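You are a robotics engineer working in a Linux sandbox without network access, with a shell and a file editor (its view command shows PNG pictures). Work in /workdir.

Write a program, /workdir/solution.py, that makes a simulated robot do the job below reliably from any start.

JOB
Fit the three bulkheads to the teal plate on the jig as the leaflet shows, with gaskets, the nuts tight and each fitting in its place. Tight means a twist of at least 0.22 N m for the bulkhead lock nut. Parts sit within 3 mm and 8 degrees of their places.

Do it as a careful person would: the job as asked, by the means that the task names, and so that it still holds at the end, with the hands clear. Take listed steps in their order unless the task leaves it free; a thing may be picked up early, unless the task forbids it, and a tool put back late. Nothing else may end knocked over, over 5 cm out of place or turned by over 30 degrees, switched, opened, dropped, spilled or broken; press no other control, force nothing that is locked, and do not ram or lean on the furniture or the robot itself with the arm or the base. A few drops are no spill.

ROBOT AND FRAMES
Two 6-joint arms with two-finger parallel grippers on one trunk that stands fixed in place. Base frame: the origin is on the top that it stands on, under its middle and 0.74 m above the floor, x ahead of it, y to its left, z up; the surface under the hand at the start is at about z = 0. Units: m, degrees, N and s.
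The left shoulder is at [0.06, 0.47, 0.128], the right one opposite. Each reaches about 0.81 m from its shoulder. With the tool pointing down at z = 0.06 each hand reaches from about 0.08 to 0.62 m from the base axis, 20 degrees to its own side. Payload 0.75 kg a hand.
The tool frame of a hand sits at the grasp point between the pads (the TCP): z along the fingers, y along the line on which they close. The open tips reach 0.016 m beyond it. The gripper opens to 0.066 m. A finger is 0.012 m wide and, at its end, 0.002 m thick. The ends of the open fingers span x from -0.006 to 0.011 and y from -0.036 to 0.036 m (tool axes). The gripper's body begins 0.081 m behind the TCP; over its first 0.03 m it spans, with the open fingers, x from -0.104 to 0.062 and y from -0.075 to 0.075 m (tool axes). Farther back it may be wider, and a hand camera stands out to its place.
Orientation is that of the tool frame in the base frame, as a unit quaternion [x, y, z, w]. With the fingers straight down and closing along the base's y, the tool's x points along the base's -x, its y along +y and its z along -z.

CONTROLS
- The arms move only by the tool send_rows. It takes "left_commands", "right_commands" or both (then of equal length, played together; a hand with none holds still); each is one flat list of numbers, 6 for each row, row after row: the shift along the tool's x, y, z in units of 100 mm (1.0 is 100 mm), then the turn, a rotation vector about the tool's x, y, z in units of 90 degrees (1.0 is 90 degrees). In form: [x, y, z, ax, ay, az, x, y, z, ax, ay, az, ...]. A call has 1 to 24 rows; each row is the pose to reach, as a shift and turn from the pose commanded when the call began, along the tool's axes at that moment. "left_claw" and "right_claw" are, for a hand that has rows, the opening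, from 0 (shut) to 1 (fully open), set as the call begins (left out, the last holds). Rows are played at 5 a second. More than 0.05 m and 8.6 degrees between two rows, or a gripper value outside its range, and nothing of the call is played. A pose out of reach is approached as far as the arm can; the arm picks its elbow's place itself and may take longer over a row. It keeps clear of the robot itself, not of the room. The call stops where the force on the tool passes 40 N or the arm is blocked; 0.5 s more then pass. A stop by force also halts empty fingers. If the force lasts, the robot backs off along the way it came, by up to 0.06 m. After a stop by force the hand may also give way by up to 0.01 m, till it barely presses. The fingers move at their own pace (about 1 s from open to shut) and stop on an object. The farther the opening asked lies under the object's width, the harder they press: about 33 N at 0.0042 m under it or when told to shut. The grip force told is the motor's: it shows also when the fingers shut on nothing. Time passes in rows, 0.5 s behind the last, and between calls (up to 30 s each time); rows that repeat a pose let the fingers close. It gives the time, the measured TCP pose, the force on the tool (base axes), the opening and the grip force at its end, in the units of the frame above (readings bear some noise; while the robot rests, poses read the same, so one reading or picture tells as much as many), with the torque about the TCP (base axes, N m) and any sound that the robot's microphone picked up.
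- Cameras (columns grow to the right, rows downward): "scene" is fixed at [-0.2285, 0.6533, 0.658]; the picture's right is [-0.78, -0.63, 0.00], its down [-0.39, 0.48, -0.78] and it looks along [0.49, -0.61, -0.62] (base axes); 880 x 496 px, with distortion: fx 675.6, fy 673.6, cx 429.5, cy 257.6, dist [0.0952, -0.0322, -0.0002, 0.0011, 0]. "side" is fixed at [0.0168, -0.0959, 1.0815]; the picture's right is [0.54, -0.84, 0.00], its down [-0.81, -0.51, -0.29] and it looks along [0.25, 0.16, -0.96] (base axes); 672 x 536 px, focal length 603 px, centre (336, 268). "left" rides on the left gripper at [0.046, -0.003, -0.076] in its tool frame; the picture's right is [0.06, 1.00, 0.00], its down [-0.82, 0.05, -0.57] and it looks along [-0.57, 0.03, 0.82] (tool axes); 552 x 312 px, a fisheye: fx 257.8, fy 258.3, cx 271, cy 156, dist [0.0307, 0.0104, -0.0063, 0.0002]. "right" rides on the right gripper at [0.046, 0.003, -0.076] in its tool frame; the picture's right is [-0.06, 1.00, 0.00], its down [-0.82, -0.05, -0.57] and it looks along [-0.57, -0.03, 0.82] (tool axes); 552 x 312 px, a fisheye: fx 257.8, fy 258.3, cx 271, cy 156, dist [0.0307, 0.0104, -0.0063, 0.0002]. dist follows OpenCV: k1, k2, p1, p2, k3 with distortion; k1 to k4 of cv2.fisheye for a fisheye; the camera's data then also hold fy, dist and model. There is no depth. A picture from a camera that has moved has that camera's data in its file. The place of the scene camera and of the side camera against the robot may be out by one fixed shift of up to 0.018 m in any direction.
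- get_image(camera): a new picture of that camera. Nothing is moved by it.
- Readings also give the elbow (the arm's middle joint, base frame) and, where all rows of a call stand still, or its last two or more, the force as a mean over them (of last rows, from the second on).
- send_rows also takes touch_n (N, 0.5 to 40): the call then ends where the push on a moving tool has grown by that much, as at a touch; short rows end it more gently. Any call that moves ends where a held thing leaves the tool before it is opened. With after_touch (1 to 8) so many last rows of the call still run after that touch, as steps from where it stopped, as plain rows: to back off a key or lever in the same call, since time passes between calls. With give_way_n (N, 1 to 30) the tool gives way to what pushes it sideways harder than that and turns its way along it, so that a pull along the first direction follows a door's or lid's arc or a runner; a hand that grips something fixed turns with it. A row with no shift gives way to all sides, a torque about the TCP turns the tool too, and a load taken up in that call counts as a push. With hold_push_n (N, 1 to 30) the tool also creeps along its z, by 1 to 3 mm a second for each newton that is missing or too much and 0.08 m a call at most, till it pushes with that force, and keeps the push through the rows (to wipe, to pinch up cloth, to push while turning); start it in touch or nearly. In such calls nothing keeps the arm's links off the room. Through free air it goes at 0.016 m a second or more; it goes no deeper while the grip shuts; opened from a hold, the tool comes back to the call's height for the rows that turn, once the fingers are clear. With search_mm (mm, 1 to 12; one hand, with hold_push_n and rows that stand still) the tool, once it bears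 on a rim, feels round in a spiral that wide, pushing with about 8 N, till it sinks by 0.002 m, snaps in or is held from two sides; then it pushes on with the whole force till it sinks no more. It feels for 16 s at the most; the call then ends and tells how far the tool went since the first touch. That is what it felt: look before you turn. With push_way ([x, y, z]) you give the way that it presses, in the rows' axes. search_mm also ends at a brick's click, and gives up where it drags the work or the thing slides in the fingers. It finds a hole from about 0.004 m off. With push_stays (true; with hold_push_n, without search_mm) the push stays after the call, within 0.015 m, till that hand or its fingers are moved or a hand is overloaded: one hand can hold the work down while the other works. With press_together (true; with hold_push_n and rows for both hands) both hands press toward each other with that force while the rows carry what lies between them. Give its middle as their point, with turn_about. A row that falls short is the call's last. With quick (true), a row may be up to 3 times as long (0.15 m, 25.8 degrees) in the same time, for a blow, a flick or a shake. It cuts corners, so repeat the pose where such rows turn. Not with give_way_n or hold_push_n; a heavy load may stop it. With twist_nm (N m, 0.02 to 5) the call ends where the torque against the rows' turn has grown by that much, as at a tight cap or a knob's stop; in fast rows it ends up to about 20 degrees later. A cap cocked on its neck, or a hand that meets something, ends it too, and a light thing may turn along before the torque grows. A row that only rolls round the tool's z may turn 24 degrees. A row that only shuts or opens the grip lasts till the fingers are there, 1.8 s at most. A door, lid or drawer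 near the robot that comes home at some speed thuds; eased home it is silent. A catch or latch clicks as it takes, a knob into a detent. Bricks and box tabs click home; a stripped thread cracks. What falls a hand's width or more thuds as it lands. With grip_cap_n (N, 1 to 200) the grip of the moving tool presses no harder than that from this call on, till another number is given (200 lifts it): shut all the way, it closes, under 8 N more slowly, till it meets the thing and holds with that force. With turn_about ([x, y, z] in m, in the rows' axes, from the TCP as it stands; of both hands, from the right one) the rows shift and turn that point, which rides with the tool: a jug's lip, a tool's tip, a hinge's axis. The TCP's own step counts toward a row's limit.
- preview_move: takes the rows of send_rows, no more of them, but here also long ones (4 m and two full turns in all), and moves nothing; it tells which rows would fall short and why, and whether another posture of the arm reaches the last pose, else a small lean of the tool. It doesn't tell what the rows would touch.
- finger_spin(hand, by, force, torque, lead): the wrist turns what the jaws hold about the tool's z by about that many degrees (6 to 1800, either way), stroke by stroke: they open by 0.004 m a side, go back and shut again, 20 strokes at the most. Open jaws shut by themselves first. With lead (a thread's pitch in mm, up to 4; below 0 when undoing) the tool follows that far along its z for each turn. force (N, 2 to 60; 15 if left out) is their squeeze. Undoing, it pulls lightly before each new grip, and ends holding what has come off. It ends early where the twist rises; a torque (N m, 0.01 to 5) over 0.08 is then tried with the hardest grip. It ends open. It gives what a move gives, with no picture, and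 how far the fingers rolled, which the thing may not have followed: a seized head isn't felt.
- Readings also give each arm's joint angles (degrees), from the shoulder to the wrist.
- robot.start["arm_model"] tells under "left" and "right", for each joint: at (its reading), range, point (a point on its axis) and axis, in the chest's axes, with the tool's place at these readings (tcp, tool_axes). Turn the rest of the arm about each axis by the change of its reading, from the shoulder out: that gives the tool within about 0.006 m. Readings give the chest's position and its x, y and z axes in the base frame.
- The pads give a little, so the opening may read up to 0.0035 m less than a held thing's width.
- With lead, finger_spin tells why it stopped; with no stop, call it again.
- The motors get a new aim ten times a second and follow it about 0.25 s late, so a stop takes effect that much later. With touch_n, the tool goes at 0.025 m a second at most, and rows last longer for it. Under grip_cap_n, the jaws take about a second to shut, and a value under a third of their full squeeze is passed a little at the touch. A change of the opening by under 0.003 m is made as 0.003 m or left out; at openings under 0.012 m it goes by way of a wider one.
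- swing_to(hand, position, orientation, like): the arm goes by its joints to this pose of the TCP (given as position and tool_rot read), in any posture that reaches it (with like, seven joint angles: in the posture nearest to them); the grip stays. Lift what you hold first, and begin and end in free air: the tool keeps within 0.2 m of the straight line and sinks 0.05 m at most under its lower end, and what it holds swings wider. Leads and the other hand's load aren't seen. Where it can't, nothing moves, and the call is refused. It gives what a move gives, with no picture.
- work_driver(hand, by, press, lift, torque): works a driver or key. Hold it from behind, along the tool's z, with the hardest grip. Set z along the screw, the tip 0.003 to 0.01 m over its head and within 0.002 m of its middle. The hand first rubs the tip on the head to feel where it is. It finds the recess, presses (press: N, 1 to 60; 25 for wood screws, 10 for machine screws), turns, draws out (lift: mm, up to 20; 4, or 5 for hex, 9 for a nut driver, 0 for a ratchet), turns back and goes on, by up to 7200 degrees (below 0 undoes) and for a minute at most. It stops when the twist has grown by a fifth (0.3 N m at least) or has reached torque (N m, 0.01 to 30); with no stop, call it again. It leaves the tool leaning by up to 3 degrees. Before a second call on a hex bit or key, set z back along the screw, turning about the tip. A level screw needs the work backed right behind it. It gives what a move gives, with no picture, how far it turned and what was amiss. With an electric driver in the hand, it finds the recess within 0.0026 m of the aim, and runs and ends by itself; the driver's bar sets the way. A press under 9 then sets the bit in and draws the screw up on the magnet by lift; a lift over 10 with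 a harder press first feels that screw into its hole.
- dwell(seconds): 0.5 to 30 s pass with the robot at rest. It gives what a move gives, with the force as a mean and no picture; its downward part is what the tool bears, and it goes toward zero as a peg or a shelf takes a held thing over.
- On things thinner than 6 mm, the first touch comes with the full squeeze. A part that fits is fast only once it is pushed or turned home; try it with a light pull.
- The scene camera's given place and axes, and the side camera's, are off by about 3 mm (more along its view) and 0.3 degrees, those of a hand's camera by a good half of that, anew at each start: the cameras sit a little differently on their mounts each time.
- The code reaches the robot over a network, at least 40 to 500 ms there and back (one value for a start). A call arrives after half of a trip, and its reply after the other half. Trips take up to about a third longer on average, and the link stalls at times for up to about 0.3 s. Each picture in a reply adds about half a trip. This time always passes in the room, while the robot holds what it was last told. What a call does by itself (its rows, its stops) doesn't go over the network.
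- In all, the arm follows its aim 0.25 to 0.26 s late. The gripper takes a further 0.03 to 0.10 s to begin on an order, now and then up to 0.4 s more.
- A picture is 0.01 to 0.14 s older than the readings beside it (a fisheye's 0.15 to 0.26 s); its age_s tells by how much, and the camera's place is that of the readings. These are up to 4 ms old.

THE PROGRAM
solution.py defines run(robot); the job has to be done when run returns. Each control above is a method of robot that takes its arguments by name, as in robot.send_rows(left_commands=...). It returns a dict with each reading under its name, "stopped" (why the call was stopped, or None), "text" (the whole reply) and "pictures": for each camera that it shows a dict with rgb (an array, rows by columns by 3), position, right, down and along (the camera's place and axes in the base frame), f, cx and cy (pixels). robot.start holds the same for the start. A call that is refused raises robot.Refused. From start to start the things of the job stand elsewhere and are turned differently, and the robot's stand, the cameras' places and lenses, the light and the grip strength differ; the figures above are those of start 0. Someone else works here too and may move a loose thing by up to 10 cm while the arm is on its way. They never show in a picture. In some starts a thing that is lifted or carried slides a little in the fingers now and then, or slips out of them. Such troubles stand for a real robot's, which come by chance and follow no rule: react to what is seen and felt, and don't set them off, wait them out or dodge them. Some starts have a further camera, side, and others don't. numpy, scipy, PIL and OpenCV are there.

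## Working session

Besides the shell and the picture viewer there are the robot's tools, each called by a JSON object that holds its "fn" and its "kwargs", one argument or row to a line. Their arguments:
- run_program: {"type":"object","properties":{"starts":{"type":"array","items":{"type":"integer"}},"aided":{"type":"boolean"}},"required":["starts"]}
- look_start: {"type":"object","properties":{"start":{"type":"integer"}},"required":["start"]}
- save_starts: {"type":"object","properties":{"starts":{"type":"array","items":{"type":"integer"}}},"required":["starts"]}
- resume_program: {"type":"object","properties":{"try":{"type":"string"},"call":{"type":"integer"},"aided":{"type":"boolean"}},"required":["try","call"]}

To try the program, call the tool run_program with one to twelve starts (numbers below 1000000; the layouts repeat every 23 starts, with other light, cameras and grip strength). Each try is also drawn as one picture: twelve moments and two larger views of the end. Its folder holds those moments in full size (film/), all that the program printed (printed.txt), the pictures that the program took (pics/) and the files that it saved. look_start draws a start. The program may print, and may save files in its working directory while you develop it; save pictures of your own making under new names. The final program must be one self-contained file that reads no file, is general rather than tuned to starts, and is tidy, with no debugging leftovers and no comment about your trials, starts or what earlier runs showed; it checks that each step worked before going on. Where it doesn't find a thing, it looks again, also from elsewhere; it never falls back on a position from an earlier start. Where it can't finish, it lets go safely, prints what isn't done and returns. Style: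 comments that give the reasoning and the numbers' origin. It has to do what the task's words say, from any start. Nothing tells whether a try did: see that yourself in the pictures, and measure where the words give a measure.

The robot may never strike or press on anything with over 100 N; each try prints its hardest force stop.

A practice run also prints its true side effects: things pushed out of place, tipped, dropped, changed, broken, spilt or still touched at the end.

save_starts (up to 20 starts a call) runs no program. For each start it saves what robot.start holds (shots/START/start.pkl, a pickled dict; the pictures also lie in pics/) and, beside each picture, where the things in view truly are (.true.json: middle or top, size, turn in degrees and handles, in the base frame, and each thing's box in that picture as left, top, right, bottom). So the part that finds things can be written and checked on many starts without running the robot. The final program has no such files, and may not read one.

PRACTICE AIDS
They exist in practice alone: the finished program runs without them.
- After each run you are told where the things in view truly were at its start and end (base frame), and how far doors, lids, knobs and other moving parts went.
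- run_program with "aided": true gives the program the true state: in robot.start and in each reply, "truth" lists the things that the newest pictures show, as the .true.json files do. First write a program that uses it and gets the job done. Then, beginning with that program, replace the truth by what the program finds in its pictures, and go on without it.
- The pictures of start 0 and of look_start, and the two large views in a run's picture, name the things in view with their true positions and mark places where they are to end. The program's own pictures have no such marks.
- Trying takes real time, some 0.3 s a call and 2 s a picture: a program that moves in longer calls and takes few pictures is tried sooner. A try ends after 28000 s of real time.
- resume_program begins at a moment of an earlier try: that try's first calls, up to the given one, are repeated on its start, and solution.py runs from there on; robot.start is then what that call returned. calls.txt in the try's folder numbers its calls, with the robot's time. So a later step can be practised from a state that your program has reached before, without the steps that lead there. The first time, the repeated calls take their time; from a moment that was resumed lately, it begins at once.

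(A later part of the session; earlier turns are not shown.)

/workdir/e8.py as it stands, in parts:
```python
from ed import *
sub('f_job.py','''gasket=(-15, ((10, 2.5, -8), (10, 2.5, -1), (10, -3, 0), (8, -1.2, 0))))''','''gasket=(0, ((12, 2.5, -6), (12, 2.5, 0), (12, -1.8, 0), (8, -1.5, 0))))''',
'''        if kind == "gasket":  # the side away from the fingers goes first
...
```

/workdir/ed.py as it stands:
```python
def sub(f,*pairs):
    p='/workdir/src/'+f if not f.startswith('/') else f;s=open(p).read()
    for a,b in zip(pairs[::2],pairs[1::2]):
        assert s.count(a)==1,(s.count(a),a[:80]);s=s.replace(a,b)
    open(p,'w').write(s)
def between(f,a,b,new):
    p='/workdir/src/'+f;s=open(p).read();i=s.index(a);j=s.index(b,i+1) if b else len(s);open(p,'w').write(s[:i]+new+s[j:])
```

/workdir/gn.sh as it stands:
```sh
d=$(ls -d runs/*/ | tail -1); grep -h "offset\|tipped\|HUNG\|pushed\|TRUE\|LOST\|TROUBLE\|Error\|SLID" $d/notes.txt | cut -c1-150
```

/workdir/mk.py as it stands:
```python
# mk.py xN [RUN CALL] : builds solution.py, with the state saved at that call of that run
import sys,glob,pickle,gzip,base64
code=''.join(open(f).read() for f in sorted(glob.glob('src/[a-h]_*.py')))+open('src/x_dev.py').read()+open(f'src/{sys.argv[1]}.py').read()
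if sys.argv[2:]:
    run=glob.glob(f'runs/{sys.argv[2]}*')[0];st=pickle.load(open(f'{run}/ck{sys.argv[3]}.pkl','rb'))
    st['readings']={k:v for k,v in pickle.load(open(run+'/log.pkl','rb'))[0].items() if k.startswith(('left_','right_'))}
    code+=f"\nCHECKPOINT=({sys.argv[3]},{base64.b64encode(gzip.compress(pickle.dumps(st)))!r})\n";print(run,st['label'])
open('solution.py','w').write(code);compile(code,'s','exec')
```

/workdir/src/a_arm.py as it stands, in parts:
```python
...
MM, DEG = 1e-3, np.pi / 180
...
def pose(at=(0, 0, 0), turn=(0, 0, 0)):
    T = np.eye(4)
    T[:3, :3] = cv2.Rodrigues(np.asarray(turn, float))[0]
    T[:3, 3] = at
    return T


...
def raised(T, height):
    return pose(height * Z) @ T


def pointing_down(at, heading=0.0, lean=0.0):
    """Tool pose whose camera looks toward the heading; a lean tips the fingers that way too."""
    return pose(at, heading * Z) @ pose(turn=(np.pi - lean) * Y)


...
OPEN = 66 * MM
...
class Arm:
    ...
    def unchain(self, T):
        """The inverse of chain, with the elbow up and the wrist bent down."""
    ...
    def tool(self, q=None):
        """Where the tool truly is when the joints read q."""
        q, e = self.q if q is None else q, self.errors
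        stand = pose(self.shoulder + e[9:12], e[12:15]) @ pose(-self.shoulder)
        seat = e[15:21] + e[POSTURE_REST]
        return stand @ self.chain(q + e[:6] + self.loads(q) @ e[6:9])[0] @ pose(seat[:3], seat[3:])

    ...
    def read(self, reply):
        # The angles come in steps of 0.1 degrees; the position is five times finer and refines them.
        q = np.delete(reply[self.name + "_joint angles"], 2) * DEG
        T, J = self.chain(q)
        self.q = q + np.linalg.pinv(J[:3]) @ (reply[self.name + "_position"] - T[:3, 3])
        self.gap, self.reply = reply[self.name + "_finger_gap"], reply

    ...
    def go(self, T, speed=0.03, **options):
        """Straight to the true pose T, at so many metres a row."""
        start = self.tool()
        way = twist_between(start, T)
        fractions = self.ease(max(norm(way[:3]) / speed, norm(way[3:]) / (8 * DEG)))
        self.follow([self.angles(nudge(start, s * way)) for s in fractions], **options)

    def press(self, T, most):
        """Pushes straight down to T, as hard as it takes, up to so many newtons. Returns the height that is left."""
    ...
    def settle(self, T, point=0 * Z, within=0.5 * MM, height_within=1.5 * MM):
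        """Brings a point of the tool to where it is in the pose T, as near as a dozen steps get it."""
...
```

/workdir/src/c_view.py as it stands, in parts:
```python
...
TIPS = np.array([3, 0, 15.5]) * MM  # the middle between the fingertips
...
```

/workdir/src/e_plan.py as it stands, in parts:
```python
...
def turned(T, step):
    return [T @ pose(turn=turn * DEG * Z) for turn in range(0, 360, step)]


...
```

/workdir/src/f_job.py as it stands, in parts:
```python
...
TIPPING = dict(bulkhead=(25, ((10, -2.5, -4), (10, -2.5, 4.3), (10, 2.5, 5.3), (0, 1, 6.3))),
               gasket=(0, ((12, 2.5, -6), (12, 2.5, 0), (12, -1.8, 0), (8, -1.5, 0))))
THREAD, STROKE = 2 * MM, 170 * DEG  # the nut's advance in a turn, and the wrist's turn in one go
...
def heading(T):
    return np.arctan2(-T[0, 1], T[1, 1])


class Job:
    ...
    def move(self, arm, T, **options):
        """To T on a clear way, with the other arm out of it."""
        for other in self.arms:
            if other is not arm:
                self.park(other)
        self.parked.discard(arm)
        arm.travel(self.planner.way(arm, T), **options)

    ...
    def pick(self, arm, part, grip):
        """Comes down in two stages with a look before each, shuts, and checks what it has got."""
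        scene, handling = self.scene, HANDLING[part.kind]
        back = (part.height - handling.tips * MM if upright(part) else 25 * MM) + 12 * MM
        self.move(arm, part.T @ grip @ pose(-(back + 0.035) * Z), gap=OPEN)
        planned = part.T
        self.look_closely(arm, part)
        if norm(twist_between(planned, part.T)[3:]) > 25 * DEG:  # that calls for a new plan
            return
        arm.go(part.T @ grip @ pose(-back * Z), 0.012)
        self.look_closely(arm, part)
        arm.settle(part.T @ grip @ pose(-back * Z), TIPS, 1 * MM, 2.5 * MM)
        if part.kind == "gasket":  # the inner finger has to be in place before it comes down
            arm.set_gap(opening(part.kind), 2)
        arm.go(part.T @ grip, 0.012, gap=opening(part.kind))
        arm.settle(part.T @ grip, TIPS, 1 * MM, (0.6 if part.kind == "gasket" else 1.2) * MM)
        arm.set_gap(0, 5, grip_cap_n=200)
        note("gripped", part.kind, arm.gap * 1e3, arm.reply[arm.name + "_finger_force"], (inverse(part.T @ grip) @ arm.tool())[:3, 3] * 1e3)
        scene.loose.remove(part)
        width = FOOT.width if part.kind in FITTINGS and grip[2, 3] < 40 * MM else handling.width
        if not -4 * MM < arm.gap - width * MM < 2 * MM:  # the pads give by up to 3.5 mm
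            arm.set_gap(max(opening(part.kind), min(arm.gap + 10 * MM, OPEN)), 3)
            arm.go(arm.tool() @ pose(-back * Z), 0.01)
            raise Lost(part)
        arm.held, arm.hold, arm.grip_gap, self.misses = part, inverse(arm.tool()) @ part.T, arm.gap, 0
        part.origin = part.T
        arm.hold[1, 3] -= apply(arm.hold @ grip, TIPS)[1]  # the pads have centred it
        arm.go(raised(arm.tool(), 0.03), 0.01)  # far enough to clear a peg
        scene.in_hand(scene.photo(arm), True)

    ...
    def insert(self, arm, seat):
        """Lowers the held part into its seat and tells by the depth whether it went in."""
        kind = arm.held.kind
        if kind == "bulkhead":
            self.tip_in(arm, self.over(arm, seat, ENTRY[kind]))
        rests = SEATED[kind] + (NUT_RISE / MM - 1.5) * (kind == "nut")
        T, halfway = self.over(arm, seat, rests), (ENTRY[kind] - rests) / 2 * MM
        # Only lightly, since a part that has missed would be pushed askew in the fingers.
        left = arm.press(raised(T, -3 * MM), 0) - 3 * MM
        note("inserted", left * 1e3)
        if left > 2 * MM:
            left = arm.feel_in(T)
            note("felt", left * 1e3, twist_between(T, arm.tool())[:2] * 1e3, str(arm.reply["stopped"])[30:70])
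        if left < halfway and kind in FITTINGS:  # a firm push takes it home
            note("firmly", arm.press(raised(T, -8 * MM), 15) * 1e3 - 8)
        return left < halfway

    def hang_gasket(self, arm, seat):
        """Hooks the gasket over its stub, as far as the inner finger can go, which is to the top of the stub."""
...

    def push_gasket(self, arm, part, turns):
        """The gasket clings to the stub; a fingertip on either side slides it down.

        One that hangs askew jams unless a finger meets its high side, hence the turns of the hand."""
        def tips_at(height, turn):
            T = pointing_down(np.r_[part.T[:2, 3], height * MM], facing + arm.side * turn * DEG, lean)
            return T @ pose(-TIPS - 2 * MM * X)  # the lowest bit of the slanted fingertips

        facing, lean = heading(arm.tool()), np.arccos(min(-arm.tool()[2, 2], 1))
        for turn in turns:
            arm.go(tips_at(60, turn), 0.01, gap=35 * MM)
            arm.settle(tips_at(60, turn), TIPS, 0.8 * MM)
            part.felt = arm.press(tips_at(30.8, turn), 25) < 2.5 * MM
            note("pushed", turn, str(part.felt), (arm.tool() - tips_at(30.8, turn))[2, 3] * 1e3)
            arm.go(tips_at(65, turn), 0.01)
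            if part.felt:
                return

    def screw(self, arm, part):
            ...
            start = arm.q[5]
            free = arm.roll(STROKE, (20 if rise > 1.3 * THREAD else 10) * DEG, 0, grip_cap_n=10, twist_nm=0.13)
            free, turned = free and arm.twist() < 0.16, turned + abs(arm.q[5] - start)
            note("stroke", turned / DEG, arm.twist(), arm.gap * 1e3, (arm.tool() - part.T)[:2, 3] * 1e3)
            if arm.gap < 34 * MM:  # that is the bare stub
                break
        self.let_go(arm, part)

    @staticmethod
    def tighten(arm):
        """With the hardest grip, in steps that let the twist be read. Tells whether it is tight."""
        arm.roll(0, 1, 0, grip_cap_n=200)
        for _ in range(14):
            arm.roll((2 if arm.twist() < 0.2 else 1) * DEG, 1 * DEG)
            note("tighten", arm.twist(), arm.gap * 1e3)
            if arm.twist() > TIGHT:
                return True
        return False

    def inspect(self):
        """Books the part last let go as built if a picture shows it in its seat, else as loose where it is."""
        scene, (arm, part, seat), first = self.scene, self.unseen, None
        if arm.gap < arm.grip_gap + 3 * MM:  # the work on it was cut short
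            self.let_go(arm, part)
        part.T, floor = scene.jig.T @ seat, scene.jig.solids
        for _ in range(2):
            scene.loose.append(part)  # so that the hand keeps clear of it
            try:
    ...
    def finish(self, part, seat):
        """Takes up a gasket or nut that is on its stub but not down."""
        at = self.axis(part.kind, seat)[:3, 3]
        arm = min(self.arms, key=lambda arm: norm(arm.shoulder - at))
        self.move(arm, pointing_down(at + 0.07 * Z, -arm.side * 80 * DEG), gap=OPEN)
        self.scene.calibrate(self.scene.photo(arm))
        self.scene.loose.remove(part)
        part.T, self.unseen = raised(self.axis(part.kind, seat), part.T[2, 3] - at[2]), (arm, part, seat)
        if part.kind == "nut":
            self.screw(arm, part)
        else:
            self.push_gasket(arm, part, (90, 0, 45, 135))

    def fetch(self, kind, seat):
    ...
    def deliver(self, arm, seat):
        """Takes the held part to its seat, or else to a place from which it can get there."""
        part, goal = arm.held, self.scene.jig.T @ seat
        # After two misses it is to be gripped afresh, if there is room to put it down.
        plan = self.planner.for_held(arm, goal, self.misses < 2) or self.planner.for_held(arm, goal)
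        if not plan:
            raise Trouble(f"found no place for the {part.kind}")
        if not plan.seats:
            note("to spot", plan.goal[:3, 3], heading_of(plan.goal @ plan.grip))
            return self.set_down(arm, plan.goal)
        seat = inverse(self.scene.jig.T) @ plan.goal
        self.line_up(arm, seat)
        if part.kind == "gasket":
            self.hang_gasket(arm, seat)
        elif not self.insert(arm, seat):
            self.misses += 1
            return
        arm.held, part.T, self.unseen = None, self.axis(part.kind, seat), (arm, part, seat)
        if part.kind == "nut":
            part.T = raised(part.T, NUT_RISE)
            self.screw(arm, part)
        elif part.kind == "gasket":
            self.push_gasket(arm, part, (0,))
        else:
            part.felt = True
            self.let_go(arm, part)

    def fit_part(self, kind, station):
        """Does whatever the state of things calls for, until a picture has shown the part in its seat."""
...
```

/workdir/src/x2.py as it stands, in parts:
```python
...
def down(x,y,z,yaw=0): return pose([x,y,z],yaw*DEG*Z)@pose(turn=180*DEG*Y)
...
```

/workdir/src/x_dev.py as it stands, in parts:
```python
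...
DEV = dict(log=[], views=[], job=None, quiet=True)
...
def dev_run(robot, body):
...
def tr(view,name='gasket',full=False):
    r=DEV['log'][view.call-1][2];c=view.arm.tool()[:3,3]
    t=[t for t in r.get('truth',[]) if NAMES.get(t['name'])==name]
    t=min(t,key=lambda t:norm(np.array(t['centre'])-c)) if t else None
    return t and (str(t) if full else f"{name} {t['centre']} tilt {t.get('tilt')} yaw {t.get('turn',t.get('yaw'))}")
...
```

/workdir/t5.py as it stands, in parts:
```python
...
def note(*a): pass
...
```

View /workdir/v/a.png

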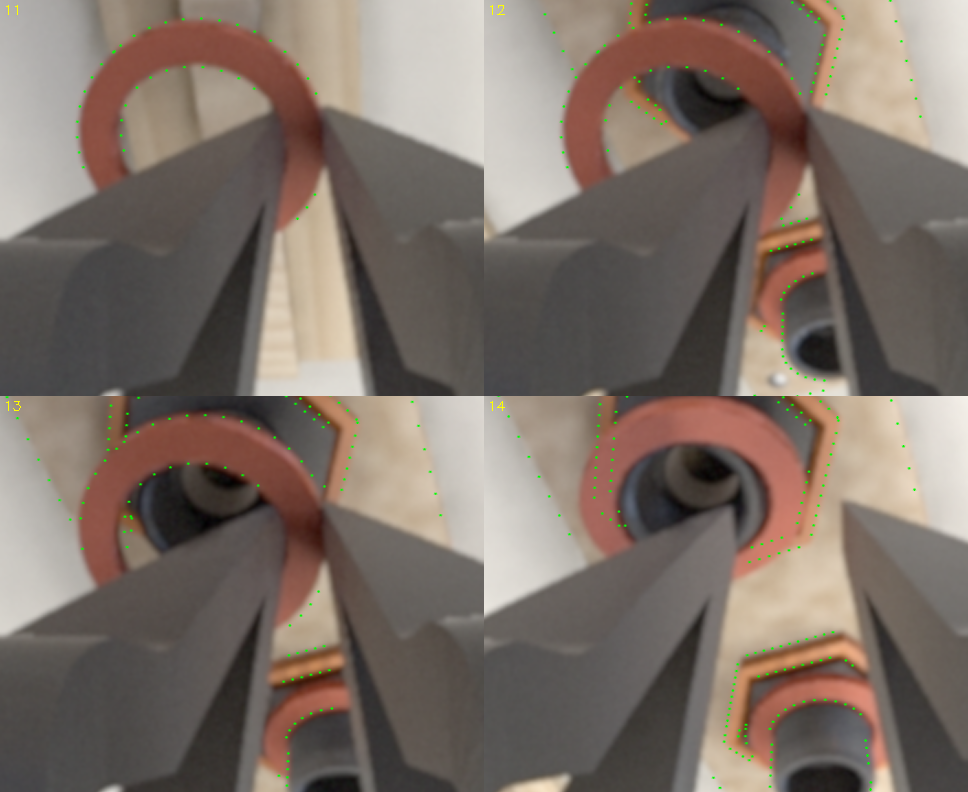

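```bash
cd /workdir && cat > e9.py <<'EOF'
from ed import *
sub('f_job.py','''((12, 2.5, -6), (12, 2.5, 0), (12, -1.8, 0), (8, -1.5, 0))''','''((12, 3.5, -6), (12, 3.5, 0), (12, -3, 0), (8, -2.5, 0))''',
'''    def push_gasket(self, arm, part, turns):
        """The gasket clings to the stub; a fingertip on either side slides it down.

        One that hangs askew jams unless a finger meets its high side, hence the turns of the hand."""
        def tips_at(height, turn):
            T = pointing_down(np.r_[part.T[:2, 3], height * MM], facing + arm.side * turn * DEG, lean)
            return T @ pose(-TIPS - 2 * MM * X)  # the lowest bit of the slanted fingertips

        facing, lean = heading(arm.tool()), np.arccos(min(-arm.tool()[2, 2], 1))
        for turn in turns:
            arm.go(tips_at(60, turn), 0.01, gap=35 * MM)
            arm.settle(tips_at(60, turn), TIPS, 0.8 * MM)
            part.felt = arm.press(tips_at(30.8, turn), 25) < 2.5 * MM
            note("pushed", turn, str(part.felt), (arm.tool() - tips_at(30.8, turn))[2, 3] * 1e3)
            arm.go(tips_at(65, turn), 0.01)
            if part.felt:
                return
''','''    @staticmethod
    def push_gasket(arm, part, facing, lean, gap):
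        """The gasket clings to the stub; a fingertip on either side slides it down."""
        def tips_at(height):  # the lowest bit of the slanted fingertips
            return pointing_down(np.r_[part.T[:2, 3], height * MM], facing, lean) @ pose(-TIPS - 2 * MM * X)

        arm.go(tips_at(62), 0.01, gap=gap)
        arm.settle(tips_at(62), TIPS, 0.6 * MM)
        part.felt = arm.press(tips_at(30.8), 25) < 2.5 * MM
        note("pushed", facing / DEG, str(part.felt), (arm.tool() - tips_at(30.8))[2, 3] * 1e3)
        arm.go(tips_at(65), 0.01)
''',
'''        self.move(arm, pointing_down(at + 0.07 * Z, -arm.side * 80 * DEG), gap=OPEN)
''','''        poses = [pointing_down(at + 0.07 * Z, -arm.side * 80 * DEG)]
        if part.kind == "gasket" and part.T[2, 2] < np.cos(6 * DEG):  # one that hangs askew needs a finger on its high side
            poses = turned(pointing_down(at + 0.07 * Z, np.arctan2(part.T[1, 2], part.T[0, 2]) + 90 * DEG), 180)
        self.move(arm, min(poses, key=lambda T: abs(arm.unchain(T)[5])), gap=OPEN)
''',
'''            self.push_gasket(arm, part, (90, 0, 45, 135))
''','''            self.push_gasket(arm, part, heading(arm.tool()), 0, 32 * MM)
''',
'''        if part.kind == "gasket":
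            self.hang_gasket(arm, seat)
''','''        facing, lean = heading(arm.tool()), np.arccos(min(-arm.tool()[2, 2], 1))
        if part.kind == "gasket":
            self.hang_gasket(arm, seat)
''',
'''            self.push_gasket(arm, part, (0,))
''','''            self.push_gasket(arm, part, facing, lean, 35 * MM)
''')
EOF
python e9.py; cat > src/x19.py <<'EOF'
# recovery of a cocked gasket on station 1
def body(job):
    S=job.scene
    for a in job.arms: a.read(job.robot.start);a.held=None
    if len(S.built)==5: S.loose.append(S.built.pop())
    _finish=job.finish;n=[0]
    def finish(part,seat):
        n[0]+=1;note('FINISH',tr(DEV['views'][-1],'gasket') if DEV['views'] else '')
        if n[0]>4: raise KeyError
        _finish(part,seat)
    job.finish=finish
    job.fit_part('gasket',1);note('TRUE',tr(DEV['views'][-1],'gasket'))
def run(robot): dev_run(robot,body)
EOF
python mk.py x19 034_start10 222; sed -i 's/offset\\|/offset\\|FINISH\\|placed\\|/' gn.sh
```

```text
runs/034_start10 ('gasket', 2)
```

{"fn": "resume_program", "kwargs": {
  "try": "034_start10",
  "call": 222,
  "aided": true
}}

```text
start 10: the program ran to its end; ended at 458 s after 18 calls; force stops 0; side effects: none; picture: runs/035_start10/film.png
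truly, at the start (base frame, m): bulkhead plate middle [0.26, 0.283, 0.024], turned -84.0 degrees; small bulkhead middle [0.056, 0.186, 0.016], turned 102.0 degrees; bulkhead gasket middle [0.357, 0.049, 0.019], turned -93.0 degrees; small bulkhead middle [0.108, 0.299, 0.016], turned -106.0 degrees; bulkhead gasket middle [0.353, -0.02, 0.019], turned -93.0 degrees; small bulkhead middle [0.49, 0.204, 0.016], turned -140.0 degrees; bulkhead gasket middle [0.349, -0.09, 0.019], turned -93.0 degrees; drain valve middle [0.36, -0.365, 0.044], turned 177.0 degrees; overflow pipe middle [0.363, -0.175, 0.048], turned -86.0 degrees; return barb middle [0.036, -0.312, 0.037], turned 98.0 degrees; bulkhead lock nut middle [0.047, -0.163, 0.008], turned 174.0 degrees; bulkhead lock nut middle [0.152, -0.245, 0.008], turned 4.0 degrees; bulkhead lock nut middle [0.366, -0.27, 0.008], turned -168.0 degrees; fitting board middle [0.275, -0.33, 0.014], turned -90.0 degrees; gasket board middle [0.353, -0.02, 0.009], turned -93.0 degrees; bulkhead leaflet middle [0.568, -0.075, 0.133], turned -99.0 degrees
truly, at the end (base frame, m): bulkhead plate middle [0.26, 0.283, 0.024], turned -84.0 degrees; small bulkhead middle [0.208, -0.134, 0.034], turned 90.0 degrees; bulkhead gasket middle [0.207, 0.035, 0.028], turned -84.0 degrees; small bulkhead middle [0.207, 0.035, 0.034], turned -90.0 degrees; bulkhead gasket middle [0.209, -0.051, 0.028], turned -105.0 degrees; small bulkhead middle [0.208, -0.05, 0.034], turned 150.0 degrees; bulkhead gasket middle [0.349, -0.09, 0.019], turned -93.0 degrees; drain valve middle [0.36, -0.365, 0.044], turned 177.0 degrees; overflow pipe middle [0.363, -0.175, 0.048], turned -86.0 degrees; return barb middle [0.036, -0.312, 0.037], turned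 98.0 degrees; bulkhead lock nut middle [0.047, -0.163, 0.008], turned 174.0 degrees; bulkhead lock nut middle [0.152, -0.245, 0.008], turned 4.0 degrees; bulkhead lock nut middle [0.366, -0.27, 0.008], turned -168.0 degrees; gasket board middle [0.353, -0.021, 0.009], turned -93.0 degrees; fitting board middle [0.275, -0.33, 0.014], turned -90.0 degrees; plate rest middle [0.26, 0.283, 0.01], turned -84.0 degrees
```

```bash
cd /workdir; cut -c1-150 $(ls -d runs/*/ | tail -1)/notes.txt | head -60
```

```text
#222 p-1 == gasket 1
#222 p-1 FINISH 
#228 p0 press 0 [-0.8 0.1 26.3 0.2 0.1 -0.1] [-3.9 -5.6 -3.3]
#229 p0 press 0 [0.1 1.1 24.7 0.4 -0.1 -0.1] [-2.5 -5.2 -1.1]
#230 p0 press 5 [-0.7 0.4 22.8 0.3 -0.1 0.3] [1.0 0.5 4.4]
#231 p0 press 10 [-0.8 -0.8 17.0 -0.2 0.1 -0.0] [2.4 5.9 7.8]
#232 p0 press 10 [-0.4 -1.1 11.2 -0.1 0.1 0.0] [1.8 7.6 9.2]
#233 p0 press 10 [-0.6 -1.4 4.7 -0.2 0.0 0.0] [-0.4 1.1 4.6]
#234 p0 press 10 [-0.6 -1.6 -0.2 -0.3 0.0 0.0] [1.1 3.1 11.9]
#235 p0 pushed -15.64 True 0.09
#238 p1 at seat [7.2 4.7 4.1 0.0 0.0 0.0]
#238 p1 placed gasket 0.72 [-0.4 -0.4 3.1 -0.8 -0.4 -0.0]
#240 p2 at seat [5.1 0.0 4.4 0.0 0.0 0.0]
#240 p2 placed gasket 0.51 [0.2 0.2 0.4 -0.7 -0.2 0.0]
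#240 p2 TRUE gasket [0.209, -0.051, 0.028] tilt 0 yaw -105.0
```

```bash
cd /workdir && cat > e10.py <<'EOF'
from ed import *
sub('f_job.py','''            note("firmly", arm.press(raised(T, -8 * MM), 15) * 1e3 - 8)
''','''            arm.press(raised(T, -8 * MM), 15)
            note("firmly", (arm.tool() - T)[2, 3] * 1e3)
''')
EOF
python e10.py; cp -r src src_bak4; python mk.py x17
```

```text
(no output)
```

{"fn": "run_program", "kwargs": {
  "starts": [18,20,21,22,8,1,12,3,0,9,5,7],
  "aided": true
}}

```text
start 18: the program ran to its end; ended at 1832 s after 924 calls; force stops 1, the hardest at 47 N; side effects: none; picture: runs/036_start18/film.png
truly, at the start (base frame, m): bulkhead plate middle [0.263, 0.288, 0.024], turned -94.0 degrees; small bulkhead middle [0.176, 0.264, 0.016], turned 73.0 degrees; bulkhead gasket middle [0.391, 0.007, 0.019], turned -115.0 degrees; small bulkhead middle [0.058, 0.085, 0.016], turned -164.0 degrees; bulkhead gasket middle [0.362, -0.056, 0.019], turned -115.0 degrees; small bulkhead middle [0.386, 0.263, 0.016], turned -180.0 degrees; bulkhead gasket middle [0.332, -0.12, 0.019], turned -115.0 degrees; drain valve middle [0.349, -0.508, 0.044], turned -90.0 degrees; overflow pipe middle [0.067, -0.086, 0.048], turned 145.0 degrees; return barb middle [0.002, -0.18, 0.037], turned -44.0 degrees; bulkhead lock nut middle [0.379, -0.436, 0.008], turned -119.0 degrees; bulkhead lock nut middle [0.184, -0.326, 0.008], turned 77.0 degrees; bulkhead lock nut middle [0.2, -0.453, 0.008], turned 92.0 degrees; gasket board middle [0.362, -0.056, 0.009], turned -115.0 degrees; fitting board middle [0.275, -0.33, 0.014], turned -90.0 degrees; bulkhead leaflet middle [0.558, -0.107, 0.133], turned -89.0 degrees
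truly, at the end (base frame, m): bulkhead plate middle [0.263, 0.288, 0.024], turned -94.0 degrees; small bulkhead middle [0.206, 0.033, 0.038], turned 88.0 degrees; bulkhead gasket middle [0.244, 0.055, 0.023], turned -28.0 degrees; small bulkhead middle [0.208, -0.134, 0.034], turned -90.0 degrees; bulkhead gasket middle [0.206, 0.033, 0.033], turned -52.0 degrees; small bulkhead middle [0.208, -0.05, 0.034], turned 150.0 degrees; bulkhead gasket middle [0.333, -0.12, 0.019], turned -115.0 degrees; drain valve middle [0.349, -0.508, 0.044], turned -90.0 degrees; overflow pipe middle [0.067, -0.086, 0.048], turned 145.0 degrees; return barb middle [0.002, -0.18, 0.037], turned -44.0 degrees; bulkhead lock nut middle [0.379, -0.436, 0.008], turned -119.0 degrees; bulkhead lock nut middle [0.184, -0.326, 0.008], turned 77.0 degrees; bulkhead lock nut middle [0.2, -0.453, 0.008], turned 92.0 degrees; fitting board middle [0.275, -0.33, 0.014], turned -90.0 degrees; plate rest middle [0.263, 0.288, 0.01], turned -94.0 degrees
FAILED the gasket could not be fitted

start 20: the program ran to its end; ended at 1560 s after 869 calls; force stops 2, the hardest at 40 N; side effects: none; picture: runs/036_start20/film.png
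truly, at the start (base frame, m): bulkhead plate middle [0.315, 0.229, 0.024], turned -57.0 degrees; small bulkhead middle [0.096, -0.06, 0.016], turned -93.0 degrees; bulkhead gasket middle [0.301, 0.031, 0.019], turned -87.0 degrees; small bulkhead middle [0.39, -0.016, 0.016], turned -114.0 degrees; bulkhead gasket middle [0.304, -0.038, 0.019], turned -87.0 degrees; small bulkhead middle [0.174, 0.33, 0.016], turned -65.0 degrees; bulkhead gasket middle [0.308, -0.108, 0.019], turned -87.0 degrees; drain valve middle [0.154, -0.25, 0.044], turned 2.0 degrees; overflow pipe middle [0.206, -0.27, 0.048], turned 175.0 degrees; return barb middle [0.334, -0.489, 0.037], turned 71.0 degrees; bulkhead lock nut middle [0.374, -0.204, 0.008], turned 159.0 degrees; bulkhead lock nut middle [0.382, -0.332, 0.008], turned 178.0 degrees; bulkhead lock nut middle [0.186, -0.534, 0.008], turned 9.0 degrees; plate rest middle [0.315, 0.229, 0.01], turned -57.0 degrees; fitting board middle [0.275, -0.33, 0.014], turned -90.0 degrees
truly, at the end (base frame, m): bulkhead plate middle [0.208, -0.05, 0.034], turned -90.0 degrees; small bulkhead middle [0.209, -0.135, 0.034], turned -30.0 degrees; bulkhead gasket middle [0.209, 0.035, 0.028], turned -75.0 degrees; small bulkhead middle [0.208, -0.05, 0.034], turned -91.0 degrees; bulkhead gasket middle [0.208, -0.051, 0.028], turned -109.0 degrees; small bulkhead middle [0.208, 0.034, 0.034], turned -91.0 degrees; bulkhead gasket middle [0.209, -0.135, 0.028], turned -113.0 degrees; drain valve middle [0.2, 0.034, 0.076], turned -87.0 degrees; overflow pipe middle [0.208, -0.051, 0.08], turned -128.0 degrees; return barb middle [0.209, -0.135, 0.069], turned 134.0 degrees; bulkhead lock nut middle [0.208, 0.034, 0.045], turned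 -180.0 degrees; bulkhead lock nut middle [0.208, -0.05, 0.045], turned -143.0 degrees; bulkhead lock nut middle [0.209, -0.135, 0.045], turned 38.0 degrees; fitting board middle [0.275, -0.33, 0.014], turned -90.0 degrees; plate rest middle [0.316, 0.229, 0.01], turned -57.0 degrees
ALL DONE

start 21: the program ran to its end; ended at 2064 s after 969 calls; force stops 1, the hardest at 40 N; side effects: none; picture: runs/036_start21/film.png
truly, at the start (base frame, m): bulkhead plate middle [0.274, 0.466, 0.024], turned -87.0 degrees; small bulkhead middle [0.052, 0.099, 0.016], turned 79.0 degrees; bulkhead gasket middle [0.306, 0.246, 0.019], turned -88.0 degrees; small bulkhead middle [0.365, 0.327, 0.016], turned 0.0 degrees; bulkhead gasket middle [0.308, 0.176, 0.019], turned -88.0 degrees; small bulkhead middle [0.06, 0.337, 0.016], turned 179.0 degrees; bulkhead gasket middle [0.31, 0.106, 0.019], turned -88.0 degrees; drain valve middle [0.303, 0.024, 0.044], turned -68.0 degrees; overflow pipe middle [0.342, -0.078, 0.048], turned 81.0 degrees; return barb middle [0.173, -0.299, 0.037], turned -50.0 degrees; bulkhead lock nut middle [0.408, -0.241, 0.008], turned -4.0 degrees; bulkhead lock nut middle [0.408, 0.069, 0.008], turned -109.0 degrees; bulkhead lock nut middle [0.115, -0.136, 0.008], turned 151.0 degrees; fitting board middle [0.275, -0.13, 0.014], turned -90.0 degrees; gasket board middle [0.308, 0.176, 0.009], turned -88.0 degrees; plate rest middle [0.274, 0.466, 0.01], turned -87.0 degrees
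truly, at the end (base frame, m): bulkhead plate middle [0.209, 0.149, 0.034], turned -90.0 degrees; small bulkhead middle [0.208, 0.065, 0.034], turned -33.0 degrees; bulkhead gasket middle [0.208, 0.235, 0.028], turned -58.0 degrees; small bulkhead middle [0.208, 0.15, 0.034], turned -30.0 degrees; bulkhead gasket middle [0.207, 0.151, 0.028], turned -69.0 degrees; small bulkhead middle [0.208, 0.235, 0.034], turned -153.0 degrees; bulkhead gasket middle [0.207, 0.065, 0.028], turned -75.0 degrees; drain valve middle [0.2, 0.234, 0.076], turned -88.0 degrees; overflow pipe middle [0.207, 0.15, 0.08], turned 142.0 degrees; return barb middle [0.208, 0.064, 0.069], turned -15.0 degrees; bulkhead lock nut middle [0.208, 0.065, 0.045], turned -11.0 degrees; bulkhead lock nut middle [0.208, 0.235, 0.045], turned -115.0 degrees; bulkhead lock nut middle [0.208, 0.15, 0.045], turned -170.0 degrees; plate rest middle [0.274, 0.466, 0.01], turned -87.0 degrees; gasket board middle [0.308, 0.176, 0.009], turned -88.0 degrees; fitting board middle [0.275, -0.13, 0.014], turned -90.0 degrees
ALL DONE

start 22: the program ran to its end; ended at 1494 s after 732 calls; force stops 1, the hardest at 40 N; side effects: none; picture: runs/036_start22/film.png
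truly, at the start (base frame, m): bulkhead plate middle [0.295, 0.372, 0.024], turned -90.0 degrees; small bulkhead middle [0.026, 0.174, 0.016], turned -61.0 degrees; bulkhead gasket middle [0.299, 0.188, 0.019], turned -89.0 degrees; small bulkhead middle [0.178, 0.3, 0.016], turned -49.0 degrees; bulkhead gasket middle [0.301, 0.118, 0.019], turned -89.0 degrees; small bulkhead middle [0.186, 0.38, 0.016], turned -98.0 degrees; bulkhead gasket middle [0.303, 0.049, 0.019], turned -89.0 degrees; drain valve middle [0.25, -0.252, 0.052], turned 31.0 degrees; overflow pipe middle [0.088, 0.001, 0.048], turned 179.0 degrees; return barb middle [0.381, 0.011, 0.037], turned -57.0 degrees; bulkhead lock nut middle [0.032, -0.211, 0.008], turned -142.0 degrees; bulkhead lock nut middle [0.352, -0.3, 0.008], turned 15.0 degrees; bulkhead lock nut middle [0.072, -0.319, 0.008], turned -78.0 degrees; bulkhead leaflet middle [0.548, 0.081, 0.133], turned -85.0 degrees; plate rest middle [0.295, 0.372, 0.01], turned -90.0 degrees; gasket board middle [0.301, 0.118, 0.009], turned -89.0 degrees
truly, at the end (base frame, m): bulkhead plate middle [0.209, 0.051, 0.034], turned -90.0 degrees; small bulkhead middle [0.208, -0.035, 0.034], turned -93.0 degrees; small bulkhead middle [0.208, 0.05, 0.034], turned -93.0 degrees; bulkhead gasket middle [0.208, 0.051, 0.028], turned -71.0 degrees; small bulkhead middle [0.208, 0.135, 0.034], turned -153.0 degrees; bulkhead gasket middle [0.208, -0.035, 0.028], turned -135.0 degrees; drain valve middle [0.2, 0.135, 0.076], turned -89.0 degrees; overflow pipe middle [0.208, 0.05, 0.08], turned 149.0 degrees; return barb middle [0.209, -0.035, 0.069], turned 139.0 degrees; bulkhead lock nut middle [0.208, 0.135, 0.045], turned 44.0 degrees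; bulkhead lock nut middle [0.208, 0.05, 0.045], turned 37.0 degrees; bulkhead lock nut middle [0.208, -0.035, 0.045], turned -103.0 degrees; plate rest middle [0.295, 0.372, 0.01], turned -90.0 degrees; fitting board middle [0.264, -0.248, 0.014], turned -85.0 degrees
ALL DONE

start 8: the program ran to its end; ended at 2063 s after 1089 calls; force stops 2, the hardest at 40 N; side effects: none; picture: runs/036_start8/film.png
truly, at the start (base frame, m): bulkhead plate middle [0.281, 0.331, 0.024], turned -90.0 degrees; small bulkhead middle [0.364, 0.208, 0.016], turned -170.0 degrees; bulkhead gasket middle [0.306, 0.059, 0.019], turned -81.0 degrees; small bulkhead middle [0.09, 0.33, 0.016], turned -138.0 degrees; bulkhead gasket middle [0.318, -0.01, 0.019], turned -81.0 degrees; small bulkhead middle [-0.003, 0.217, 0.016], turned 82.0 degrees; bulkhead gasket middle [0.329, -0.079, 0.019], turned -81.0 degrees; drain valve middle [0.348, -0.231, 0.044], turned 26.0 degrees; overflow pipe middle [0.162, -0.307, 0.048], turned -135.0 degrees; return barb middle [0.416, 0.067, 0.037], turned -19.0 degrees; bulkhead lock nut middle [0.01, -0.113, 0.008], turned 158.0 degrees; bulkhead lock nut middle [0.322, -0.464, 0.008], turned -73.0 degrees; bulkhead lock nut middle [0.108, -0.134, 0.008], turned 140.0 degrees; gasket board middle [0.318, -0.01, 0.009], turned -81.0 degrees; plate rest middle [0.281, 0.331, 0.01], turned -90.0 degrees; bulkhead leaflet middle [0.59, 0.002, 0.133], turned -88.0 degrees
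truly, at the end (base frame, m): bulkhead plate middle [0.209, 0.0, 0.034], turned -90.0 degrees; small bulkhead middle [0.208, -0.085, 0.034], turned 149.0 degrees; bulkhead gasket middle [0.208, 0.086, 0.028], turned -82.0 degrees; small bulkhead middle [0.208, 0.085, 0.034], turned -153.0 degrees; bulkhead gasket middle [0.208, 0.001, 0.028], turned -80.0 degrees; small bulkhead middle [0.208, 0.0, 0.034], turned 87.0 degrees; bulkhead gasket middle [0.208, -0.085, 0.028], turned -118.0 degrees; drain valve middle [0.2, 0.084, 0.076], turned -86.0 degrees; overflow pipe middle [0.208, 0.0, 0.08], turned -113.0 degrees; return barb middle [0.209, -0.085, 0.069], turned -47.0 degrees; bulkhead lock nut middle [0.208, -0.085, 0.045], turned -9.0 degrees; bulkhead lock nut middle [0.208, 0.0, 0.045], turned -7.0 degrees; bulkhead lock nut middle [0.208, 0.085, 0.045], turned 79.0 degrees; plate rest middle [0.281, 0.331, 0.01], turned -90.0 degrees; fitting board middle [0.275, -0.28, 0.014], turned -90.0 degrees
ALL DONE

start 1: the program ran to its end; ended at 2168 s after 1002 calls; force stops 0; side effects: none; picture: runs/036_start1/film.png
truly, at the start (base frame, m): bulkhead plate middle [0.193, 0.333, 0.024], turned -95.0 degrees; small bulkhead middle [0.044, 0.118, 0.016], turned 116.0 degrees; bulkhead gasket middle [0.264, 0.078, 0.019], turned -94.0 degrees; small bulkhead middle [0.328, 0.153, 0.016], turned -93.0 degrees; bulkhead gasket middle [0.26, 0.008, 0.019], turned -94.0 degrees; small bulkhead middle [0.329, 0.301, 0.016], turned 3.0 degrees; bulkhead gasket middle [0.255, -0.062, 0.019], turned -94.0 degrees; drain valve middle [0.41, -0.297, 0.044], turned 104.0 degrees; overflow pipe middle [0.132, -0.359, 0.048], turned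 140.0 degrees; return barb middle [0.281, -0.418, 0.037], turned -34.0 degrees; bulkhead lock nut middle [0.023, -0.265, 0.008], turned 172.0 degrees; bulkhead lock nut middle [0.09, -0.104, 0.008], turned 158.0 degrees; bulkhead lock nut middle [0.319, -0.207, 0.008], turned -73.0 degrees; bulkhead leaflet middle [0.487, 0.096, 0.133], turned -94.0 degrees; gasket board middle [0.26, 0.008, 0.009], turned -94.0 degrees; fitting board middle [0.225, -0.28, 0.014], turned -90.0 degrees
truly, at the end (base frame, m): bulkhead plate middle [0.158, 0.0, 0.034], turned -90.0 degrees; small bulkhead middle [0.158, -0.085, 0.034], turned 147.0 degrees; bulkhead gasket middle [0.158, 0.086, 0.028], turned -72.0 degrees; small bulkhead middle [0.158, 0.0, 0.034], turned -152.0 degrees; bulkhead gasket middle [0.157, 0.0, 0.028], turned -109.0 degrees; small bulkhead middle [0.158, 0.085, 0.034], turned -31.0 degrees; bulkhead gasket middle [0.158, -0.085, 0.028], turned -110.0 degrees; drain valve middle [0.15, 0.085, 0.076], turned -91.0 degrees; overflow pipe middle [0.158, 0.0, 0.08], turned 149.0 degrees; return barb middle [0.158, -0.086, 0.069], turned 14.0 degrees; bulkhead lock nut middle [0.158, -0.085, 0.045], turned 135.0 degrees; bulkhead lock nut middle [0.158, 0.085, 0.045], turned 85.0 degrees; bulkhead lock nut middle [0.158, 0.0, 0.045], turned -39.0 degrees; plate rest middle [0.193, 0.333, 0.01], turned -95.0 degrees; fitting board middle [0.225, -0.28, 0.014], turned -90.0 degrees
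ALL DONE

start 12: the program ran to its end; ended at 1558 s after 676 calls; force stops 1, the hardest at 40 N; side effects: none; picture: runs/036_start12/film.png
truly, at the start (base frame, m): bulkhead plate middle [0.251, 0.131, 0.024], turned -89.0 degrees; small bulkhead middle [0.373, -0.002, 0.016], turned -15.0 degrees; bulkhead gasket middle [0.315, -0.08, 0.019], turned -90.0 degrees; small bulkhead middle [0.401, -0.107, 0.016], turned -127.0 degrees; bulkhead gasket middle [0.315, -0.15, 0.019], turned -90.0 degrees; small bulkhead middle [0.045, 0.141, 0.016], turned 55.0 degrees; bulkhead gasket middle [0.315, -0.22, 0.019], turned -90.0 degrees; drain valve middle [0.392, -0.219, 0.044], turned 8.0 degrees; overflow pipe middle [0.318, -0.29, 0.048], turned -40.0 degrees; return barb middle [0.183, -0.367, 0.037], turned 98.0 degrees; bulkhead lock nut middle [0.347, -0.405, 0.008], turned -100.0 degrees; bulkhead lock nut middle [0.154, -0.613, 0.008], turned 66.0 degrees; bulkhead lock nut middle [0.096, -0.223, 0.008], turned -23.0 degrees; plate rest middle [0.251, 0.131, 0.01], turned -89.0 degrees; gasket board middle [0.315, -0.15, 0.009], turned -90.0 degrees; bulkhead leaflet middle [0.563, -0.102, 0.133], turned -93.0 degrees
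truly, at the end (base frame, m): bulkhead plate middle [0.209, -0.151, 0.037], turned -91.0 degrees; small bulkhead middle [0.208, -0.15, 0.034], turned 30.0 degrees; bulkhead gasket middle [0.21, -0.066, 0.033], turned -102.0 degrees; small bulkhead middle [0.208, -0.235, 0.034], turned -89.0 degrees; bulkhead gasket middle [0.209, -0.15, 0.028], turned -115.0 degrees; small bulkhead middle [0.209, -0.065, 0.039], turned 92.0 degrees; bulkhead gasket middle [0.207, -0.235, 0.028], turned 64.0 degrees; drain valve middle [0.392, -0.219, 0.044], turned 8.0 degrees; overflow pipe middle [0.318, -0.29, 0.048], turned -40.0 degrees; return barb middle [0.183, -0.367, 0.037], turned 98.0 degrees; bulkhead lock nut middle [0.347, -0.405, 0.008], turned -100.0 degrees; bulkhead lock nut middle [0.154, -0.613, 0.008], turned 66.0 degrees; bulkhead lock nut middle [0.096, -0.223, 0.008], turned -23.0 degrees; fitting board middle [0.275, -0.43, 0.014], turned -90.0 degrees; gasket board middle [0.315, -0.15, 0.009], turned -90.0 degrees; plate rest middle [0.251, 0.131, 0.01], turned -89.0 degrees
FAILED found no plate that can be taken

start 3: the program ran to its end; ended at 1302 s after 747 calls; force stops 2, the hardest at 42 N; side effects: none; picture: runs/036_start3/film.png
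truly, at the start (base frame, m): bulkhead plate middle [0.282, 0.247, 0.024], turned -61.0 degrees; small bulkhead middle [0.15, 0.357, 0.016], turned 1.0 degrees; bulkhead gasket middle [0.315, 0.07, 0.019], turned -90.0 degrees; small bulkhead middle [0.08, 0.087, 0.016], turned 40.0 degrees; bulkhead gasket middle [0.315, 0.0, 0.019], turned -90.0 degrees; small bulkhead middle [-0.012, 0.245, 0.016], turned -103.0 degrees; bulkhead gasket middle [0.315, -0.07, 0.019], turned -90.0 degrees; drain valve middle [0.071, -0.336, 0.044], turned 8.0 degrees; overflow pipe middle [0.111, -0.174, 0.048], turned -176.0 degrees; return barb middle [0.295, -0.235, 0.045], turned 101.0 degrees; bulkhead lock nut middle [0.194, -0.318, 0.008], turned 34.0 degrees; bulkhead lock nut middle [0.39, -0.066, 0.008], turned 172.0 degrees; bulkhead lock nut middle [0.45, -0.25, 0.008], turned 95.0 degrees; bulkhead leaflet middle [0.537, 0.094, 0.133], turned -91.0 degrees; gasket board middle [0.315, 0.0, 0.009], turned -90.0 degrees; plate rest middle [0.282, 0.247, 0.01], turned -61.0 degrees
truly, at the end (base frame, m): bulkhead plate middle [0.208, 0.0, 0.034], turned -89.0 degrees; small bulkhead middle [0.208, 0.085, 0.034], turned -33.0 degrees; bulkhead gasket middle [0.209, 0.084, 0.028], turned -80.0 degrees; small bulkhead middle [0.208, -0.085, 0.034], turned 28.0 degrees; bulkhead gasket middle [0.208, 0.001, 0.028], turned -82.0 degrees; small bulkhead middle [0.208, 0.0, 0.034], turned -93.0 degrees; bulkhead gasket middle [0.208, -0.085, 0.028], turned -119.0 degrees; drain valve middle [0.2, 0.085, 0.076], turned -88.0 degrees; overflow pipe middle [0.208, 0.0, 0.08], turned -171.0 degrees; return barb middle [0.208, -0.085, 0.069], turned 135.0 degrees; bulkhead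 lock nut middle [0.208, -0.085, 0.045], turned 57.0 degrees; bulkhead lock nut middle [0.208, 0.085, 0.045], turned 0.0 degrees; bulkhead lock nut middle [0.208, 0.0, 0.045], turned 132.0 degrees; fitting board middle [0.276, -0.293, 0.014], turned -92.0 degrees; plate rest middle [0.282, 0.247, 0.01], turned -61.0 degrees
ALL DONE

start 0: the program ran to its end; ended at 3522 s after 1448 calls; force stops 3, the hardest at 44 N; side effects: none; picture: runs/036_start0/film.png
truly, at the start (base frame, m): bulkhead plate middle [0.364, 0.324, 0.024], turned -64.0 degrees; small bulkhead middle [0.01, 0.125, 0.016], turned -156.0 degrees; bulkhead gasket middle [0.362, 0.123, 0.019], turned -88.0 degrees; small bulkhead middle [0.187, 0.31, 0.016], turned -119.0 degrees; bulkhead gasket middle [0.364, 0.053, 0.019], turned -88.0 degrees; small bulkhead middle [0.098, 0.31, 0.016], turned -115.0 degrees; bulkhead gasket middle [0.367, -0.017, 0.019], turned -88.0 degrees; drain valve middle [0.399, -0.355, 0.044], turned 83.0 degrees; overflow pipe middle [0.184, -0.183, 0.048], turned 125.0 degrees; return barb middle [0.349, -0.161, 0.037], turned -87.0 degrees; bulkhead lock nut middle [0.151, -0.275, 0.008], turned 119.0 degrees; bulkhead lock nut middle [0.096, 0.011, 0.008], turned -59.0 degrees; bulkhead lock nut middle [0.259, -0.427, 0.008], turned 154.0 degrees; fitting board middle [0.275, -0.23, 0.014], turned -90.0 degrees; gasket board middle [0.364, 0.053, 0.009], turned -88.0 degrees; plate rest middle [0.364, 0.324, 0.01], turned -64.0 degrees
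truly, at the end (base frame, m): bulkhead plate middle [0.364, 0.324, 0.024], turned -64.0 degrees; small bulkhead middle [0.223, -0.047, 0.039], turned -117.0 degrees; bulkhead gasket middle [0.208, 0.135, 0.028], turned -75.0 degrees; small bulkhead middle [0.208, 0.135, 0.034], turned -151.0 degrees; bulkhead gasket middle [0.207, 0.051, 0.028], turned -71.0 degrees; small bulkhead middle [0.208, 0.05, 0.034], turned -90.0 degrees; bulkhead gasket middle [0.234, -0.051, 0.04], turned -102.0 degrees; drain valve middle [0.399, -0.355, 0.044], turned 83.0 degrees; overflow pipe middle [0.184, -0.183, 0.048], turned 125.0 degrees; return barb middle [0.349, -0.161, 0.037], turned -87.0 degrees; bulkhead lock nut middle [0.151, -0.275, 0.008], turned 119.0 degrees; bulkhead lock nut middle [0.096, 0.011, 0.008], turned -59.0 degrees; bulkhead lock nut middle [0.259, -0.427, 0.008], turned 154.0 degrees; plate rest middle [0.364, 0.324, 0.01], turned -64.0 degrees; fitting board middle [0.275, -0.23, 0.014], turned -90.0 degrees
FAILED found no gasket that can be taken

start 9: the program ran to its end; ended at 1692 s after 992 calls; force stops 0; side effects: none; picture: runs/036_start9/film.png
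truly, at the start (base frame, m): bulkhead plate middle [0.253, 0.404, 0.024], turned -80.0 degrees; small bulkhead middle [0.021, 0.133, 0.016], turned 147.0 degrees; bulkhead gasket middle [0.31, 0.077, 0.019], turned -89.0 degrees; small bulkhead middle [0.059, 0.301, 0.016], turned 163.0 degrees; bulkhead gasket middle [0.312, 0.007, 0.019], turned -89.0 degrees; small bulkhead middle [0.316, 0.222, 0.016], turned -129.0 degrees; bulkhead gasket middle [0.314, -0.063, 0.019], turned -89.0 degrees; drain valve middle [0.152, -0.294, 0.026], turned -89.0 degrees; overflow pipe middle [0.25, -0.218, 0.056], turned -163.0 degrees; return barb middle [0.411, -0.045, 0.037], turned -170.0 degrees; bulkhead lock nut middle [0.11, -0.22, 0.008], turned 27.0 degrees; bulkhead lock nut middle [0.355, -0.366, 0.008], turned -24.0 degrees; bulkhead lock nut middle [0.377, -0.169, 0.008], turned -66.0 degrees; gasket board middle [0.312, 0.007, 0.009], turned -89.0 degrees; bulkhead leaflet middle [0.591, 0.088, 0.133], turned -87.0 degrees; fitting board middle [0.271, -0.226, 0.014], turned -89.0 degrees
truly, at the end (base frame, m): bulkhead plate middle [0.208, 0.049, 0.034], turned -90.0 degrees; small bulkhead middle [0.208, -0.035, 0.034], turned 149.0 degrees; bulkhead gasket middle [0.208, 0.135, 0.028], turned -76.0 degrees; small bulkhead middle [0.208, 0.135, 0.034], turned -152.0 degrees; bulkhead gasket middle [0.208, 0.05, 0.028], turned -86.0 degrees; small bulkhead middle [0.207, 0.05, 0.034], turned -151.0 degrees; bulkhead gasket middle [0.208, -0.035, 0.028], turned -95.0 degrees; drain valve middle [0.2, 0.135, 0.076], turned -93.0 degrees; overflow pipe middle [0.207, 0.05, 0.08], turned -116.0 degrees; return barb middle [0.208, -0.035, 0.069], turned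 -105.0 degrees; bulkhead lock nut middle [0.207, 0.05, 0.045], turned 53.0 degrees; bulkhead lock nut middle [0.208, -0.035, 0.045], turned 30.0 degrees; bulkhead lock nut middle [0.208, 0.135, 0.045], turned 3.0 degrees; plate rest middle [0.253, 0.404, 0.01], turned -80.0 degrees; fitting board middle [0.271, -0.226, 0.014], turned -89.0 degrees
ALL DONE

start 5: the simulator could not run this start; take another

start 7: the program ran to its end; ended at 1389 s after 779 calls; force stops 1, the hardest at 40 N; side effects: none; picture: runs/036_start7/film.png
truly, at the start (base frame, m): bulkhead plate middle [0.299, 0.117, 0.024], turned -79.0 degrees; small bulkhead middle [0.104, 0.243, 0.016], turned -87.0 degrees; bulkhead gasket middle [0.323, -0.074, 0.019], turned -96.0 degrees; small bulkhead middle [0.432, -0.035, 0.016], turned -8.0 degrees; bulkhead gasket middle [0.316, -0.144, 0.019], turned -96.0 degrees; small bulkhead middle [0.064, 0.138, 0.016], turned -46.0 degrees; bulkhead gasket middle [0.309, -0.213, 0.019], turned -96.0 degrees; drain valve middle [0.274, -0.501, 0.052], turned 151.0 degrees; overflow pipe middle [0.13, -0.103, 0.048], turned 131.0 degrees; return barb middle [0.241, -0.368, 0.045], turned -154.0 degrees; bulkhead lock nut middle [0.354, -0.412, 0.008], turned -82.0 degrees; bulkhead lock nut middle [0.359, -0.6, 0.008], turned 174.0 degrees; bulkhead lock nut middle [0.127, -0.268, 0.008], turned -9.0 degrees; fitting board middle [0.25, -0.41, 0.014], turned -74.0 degrees; gasket board middle [0.316, -0.144, 0.009], turned -96.0 degrees; bulkhead leaflet middle [0.585, -0.103, 0.133], turned -94.0 degrees
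truly, at the end (base frame, m): bulkhead plate middle [0.209, -0.15, 0.034], turned -90.0 degrees; small bulkhead middle [0.208, -0.065, 0.034], turned -92.0 degrees; bulkhead gasket middle [0.208, -0.066, 0.028], turned -157.0 degrees; small bulkhead middle [0.208, -0.235, 0.034], turned 27.0 degrees; bulkhead gasket middle [0.208, -0.149, 0.028], turned -121.0 degrees; small bulkhead middle [0.208, -0.15, 0.034], turned -32.0 degrees; bulkhead gasket middle [0.208, -0.234, 0.028], turned -126.0 degrees; drain valve middle [0.2, -0.064, 0.076], turned -89.0 degrees; overflow pipe middle [0.208, -0.15, 0.08], turned 119.0 degrees; return barb middle [0.208, -0.235, 0.069], turned -120.0 degrees; bulkhead lock nut middle [0.208, -0.15, 0.045], turned -45.0 degrees; bulkhead lock nut middle [0.208, -0.235, 0.045], turned -112.0 degrees; bulkhead lock nut middle [0.208, -0.065, 0.045], turned 30.0 degrees; fitting board middle [0.25, -0.41, 0.014], turned -74.0 degrees; gasket board middle [0.316, -0.144, 0.009], turned -96.0 degrees
ALL DONE
```

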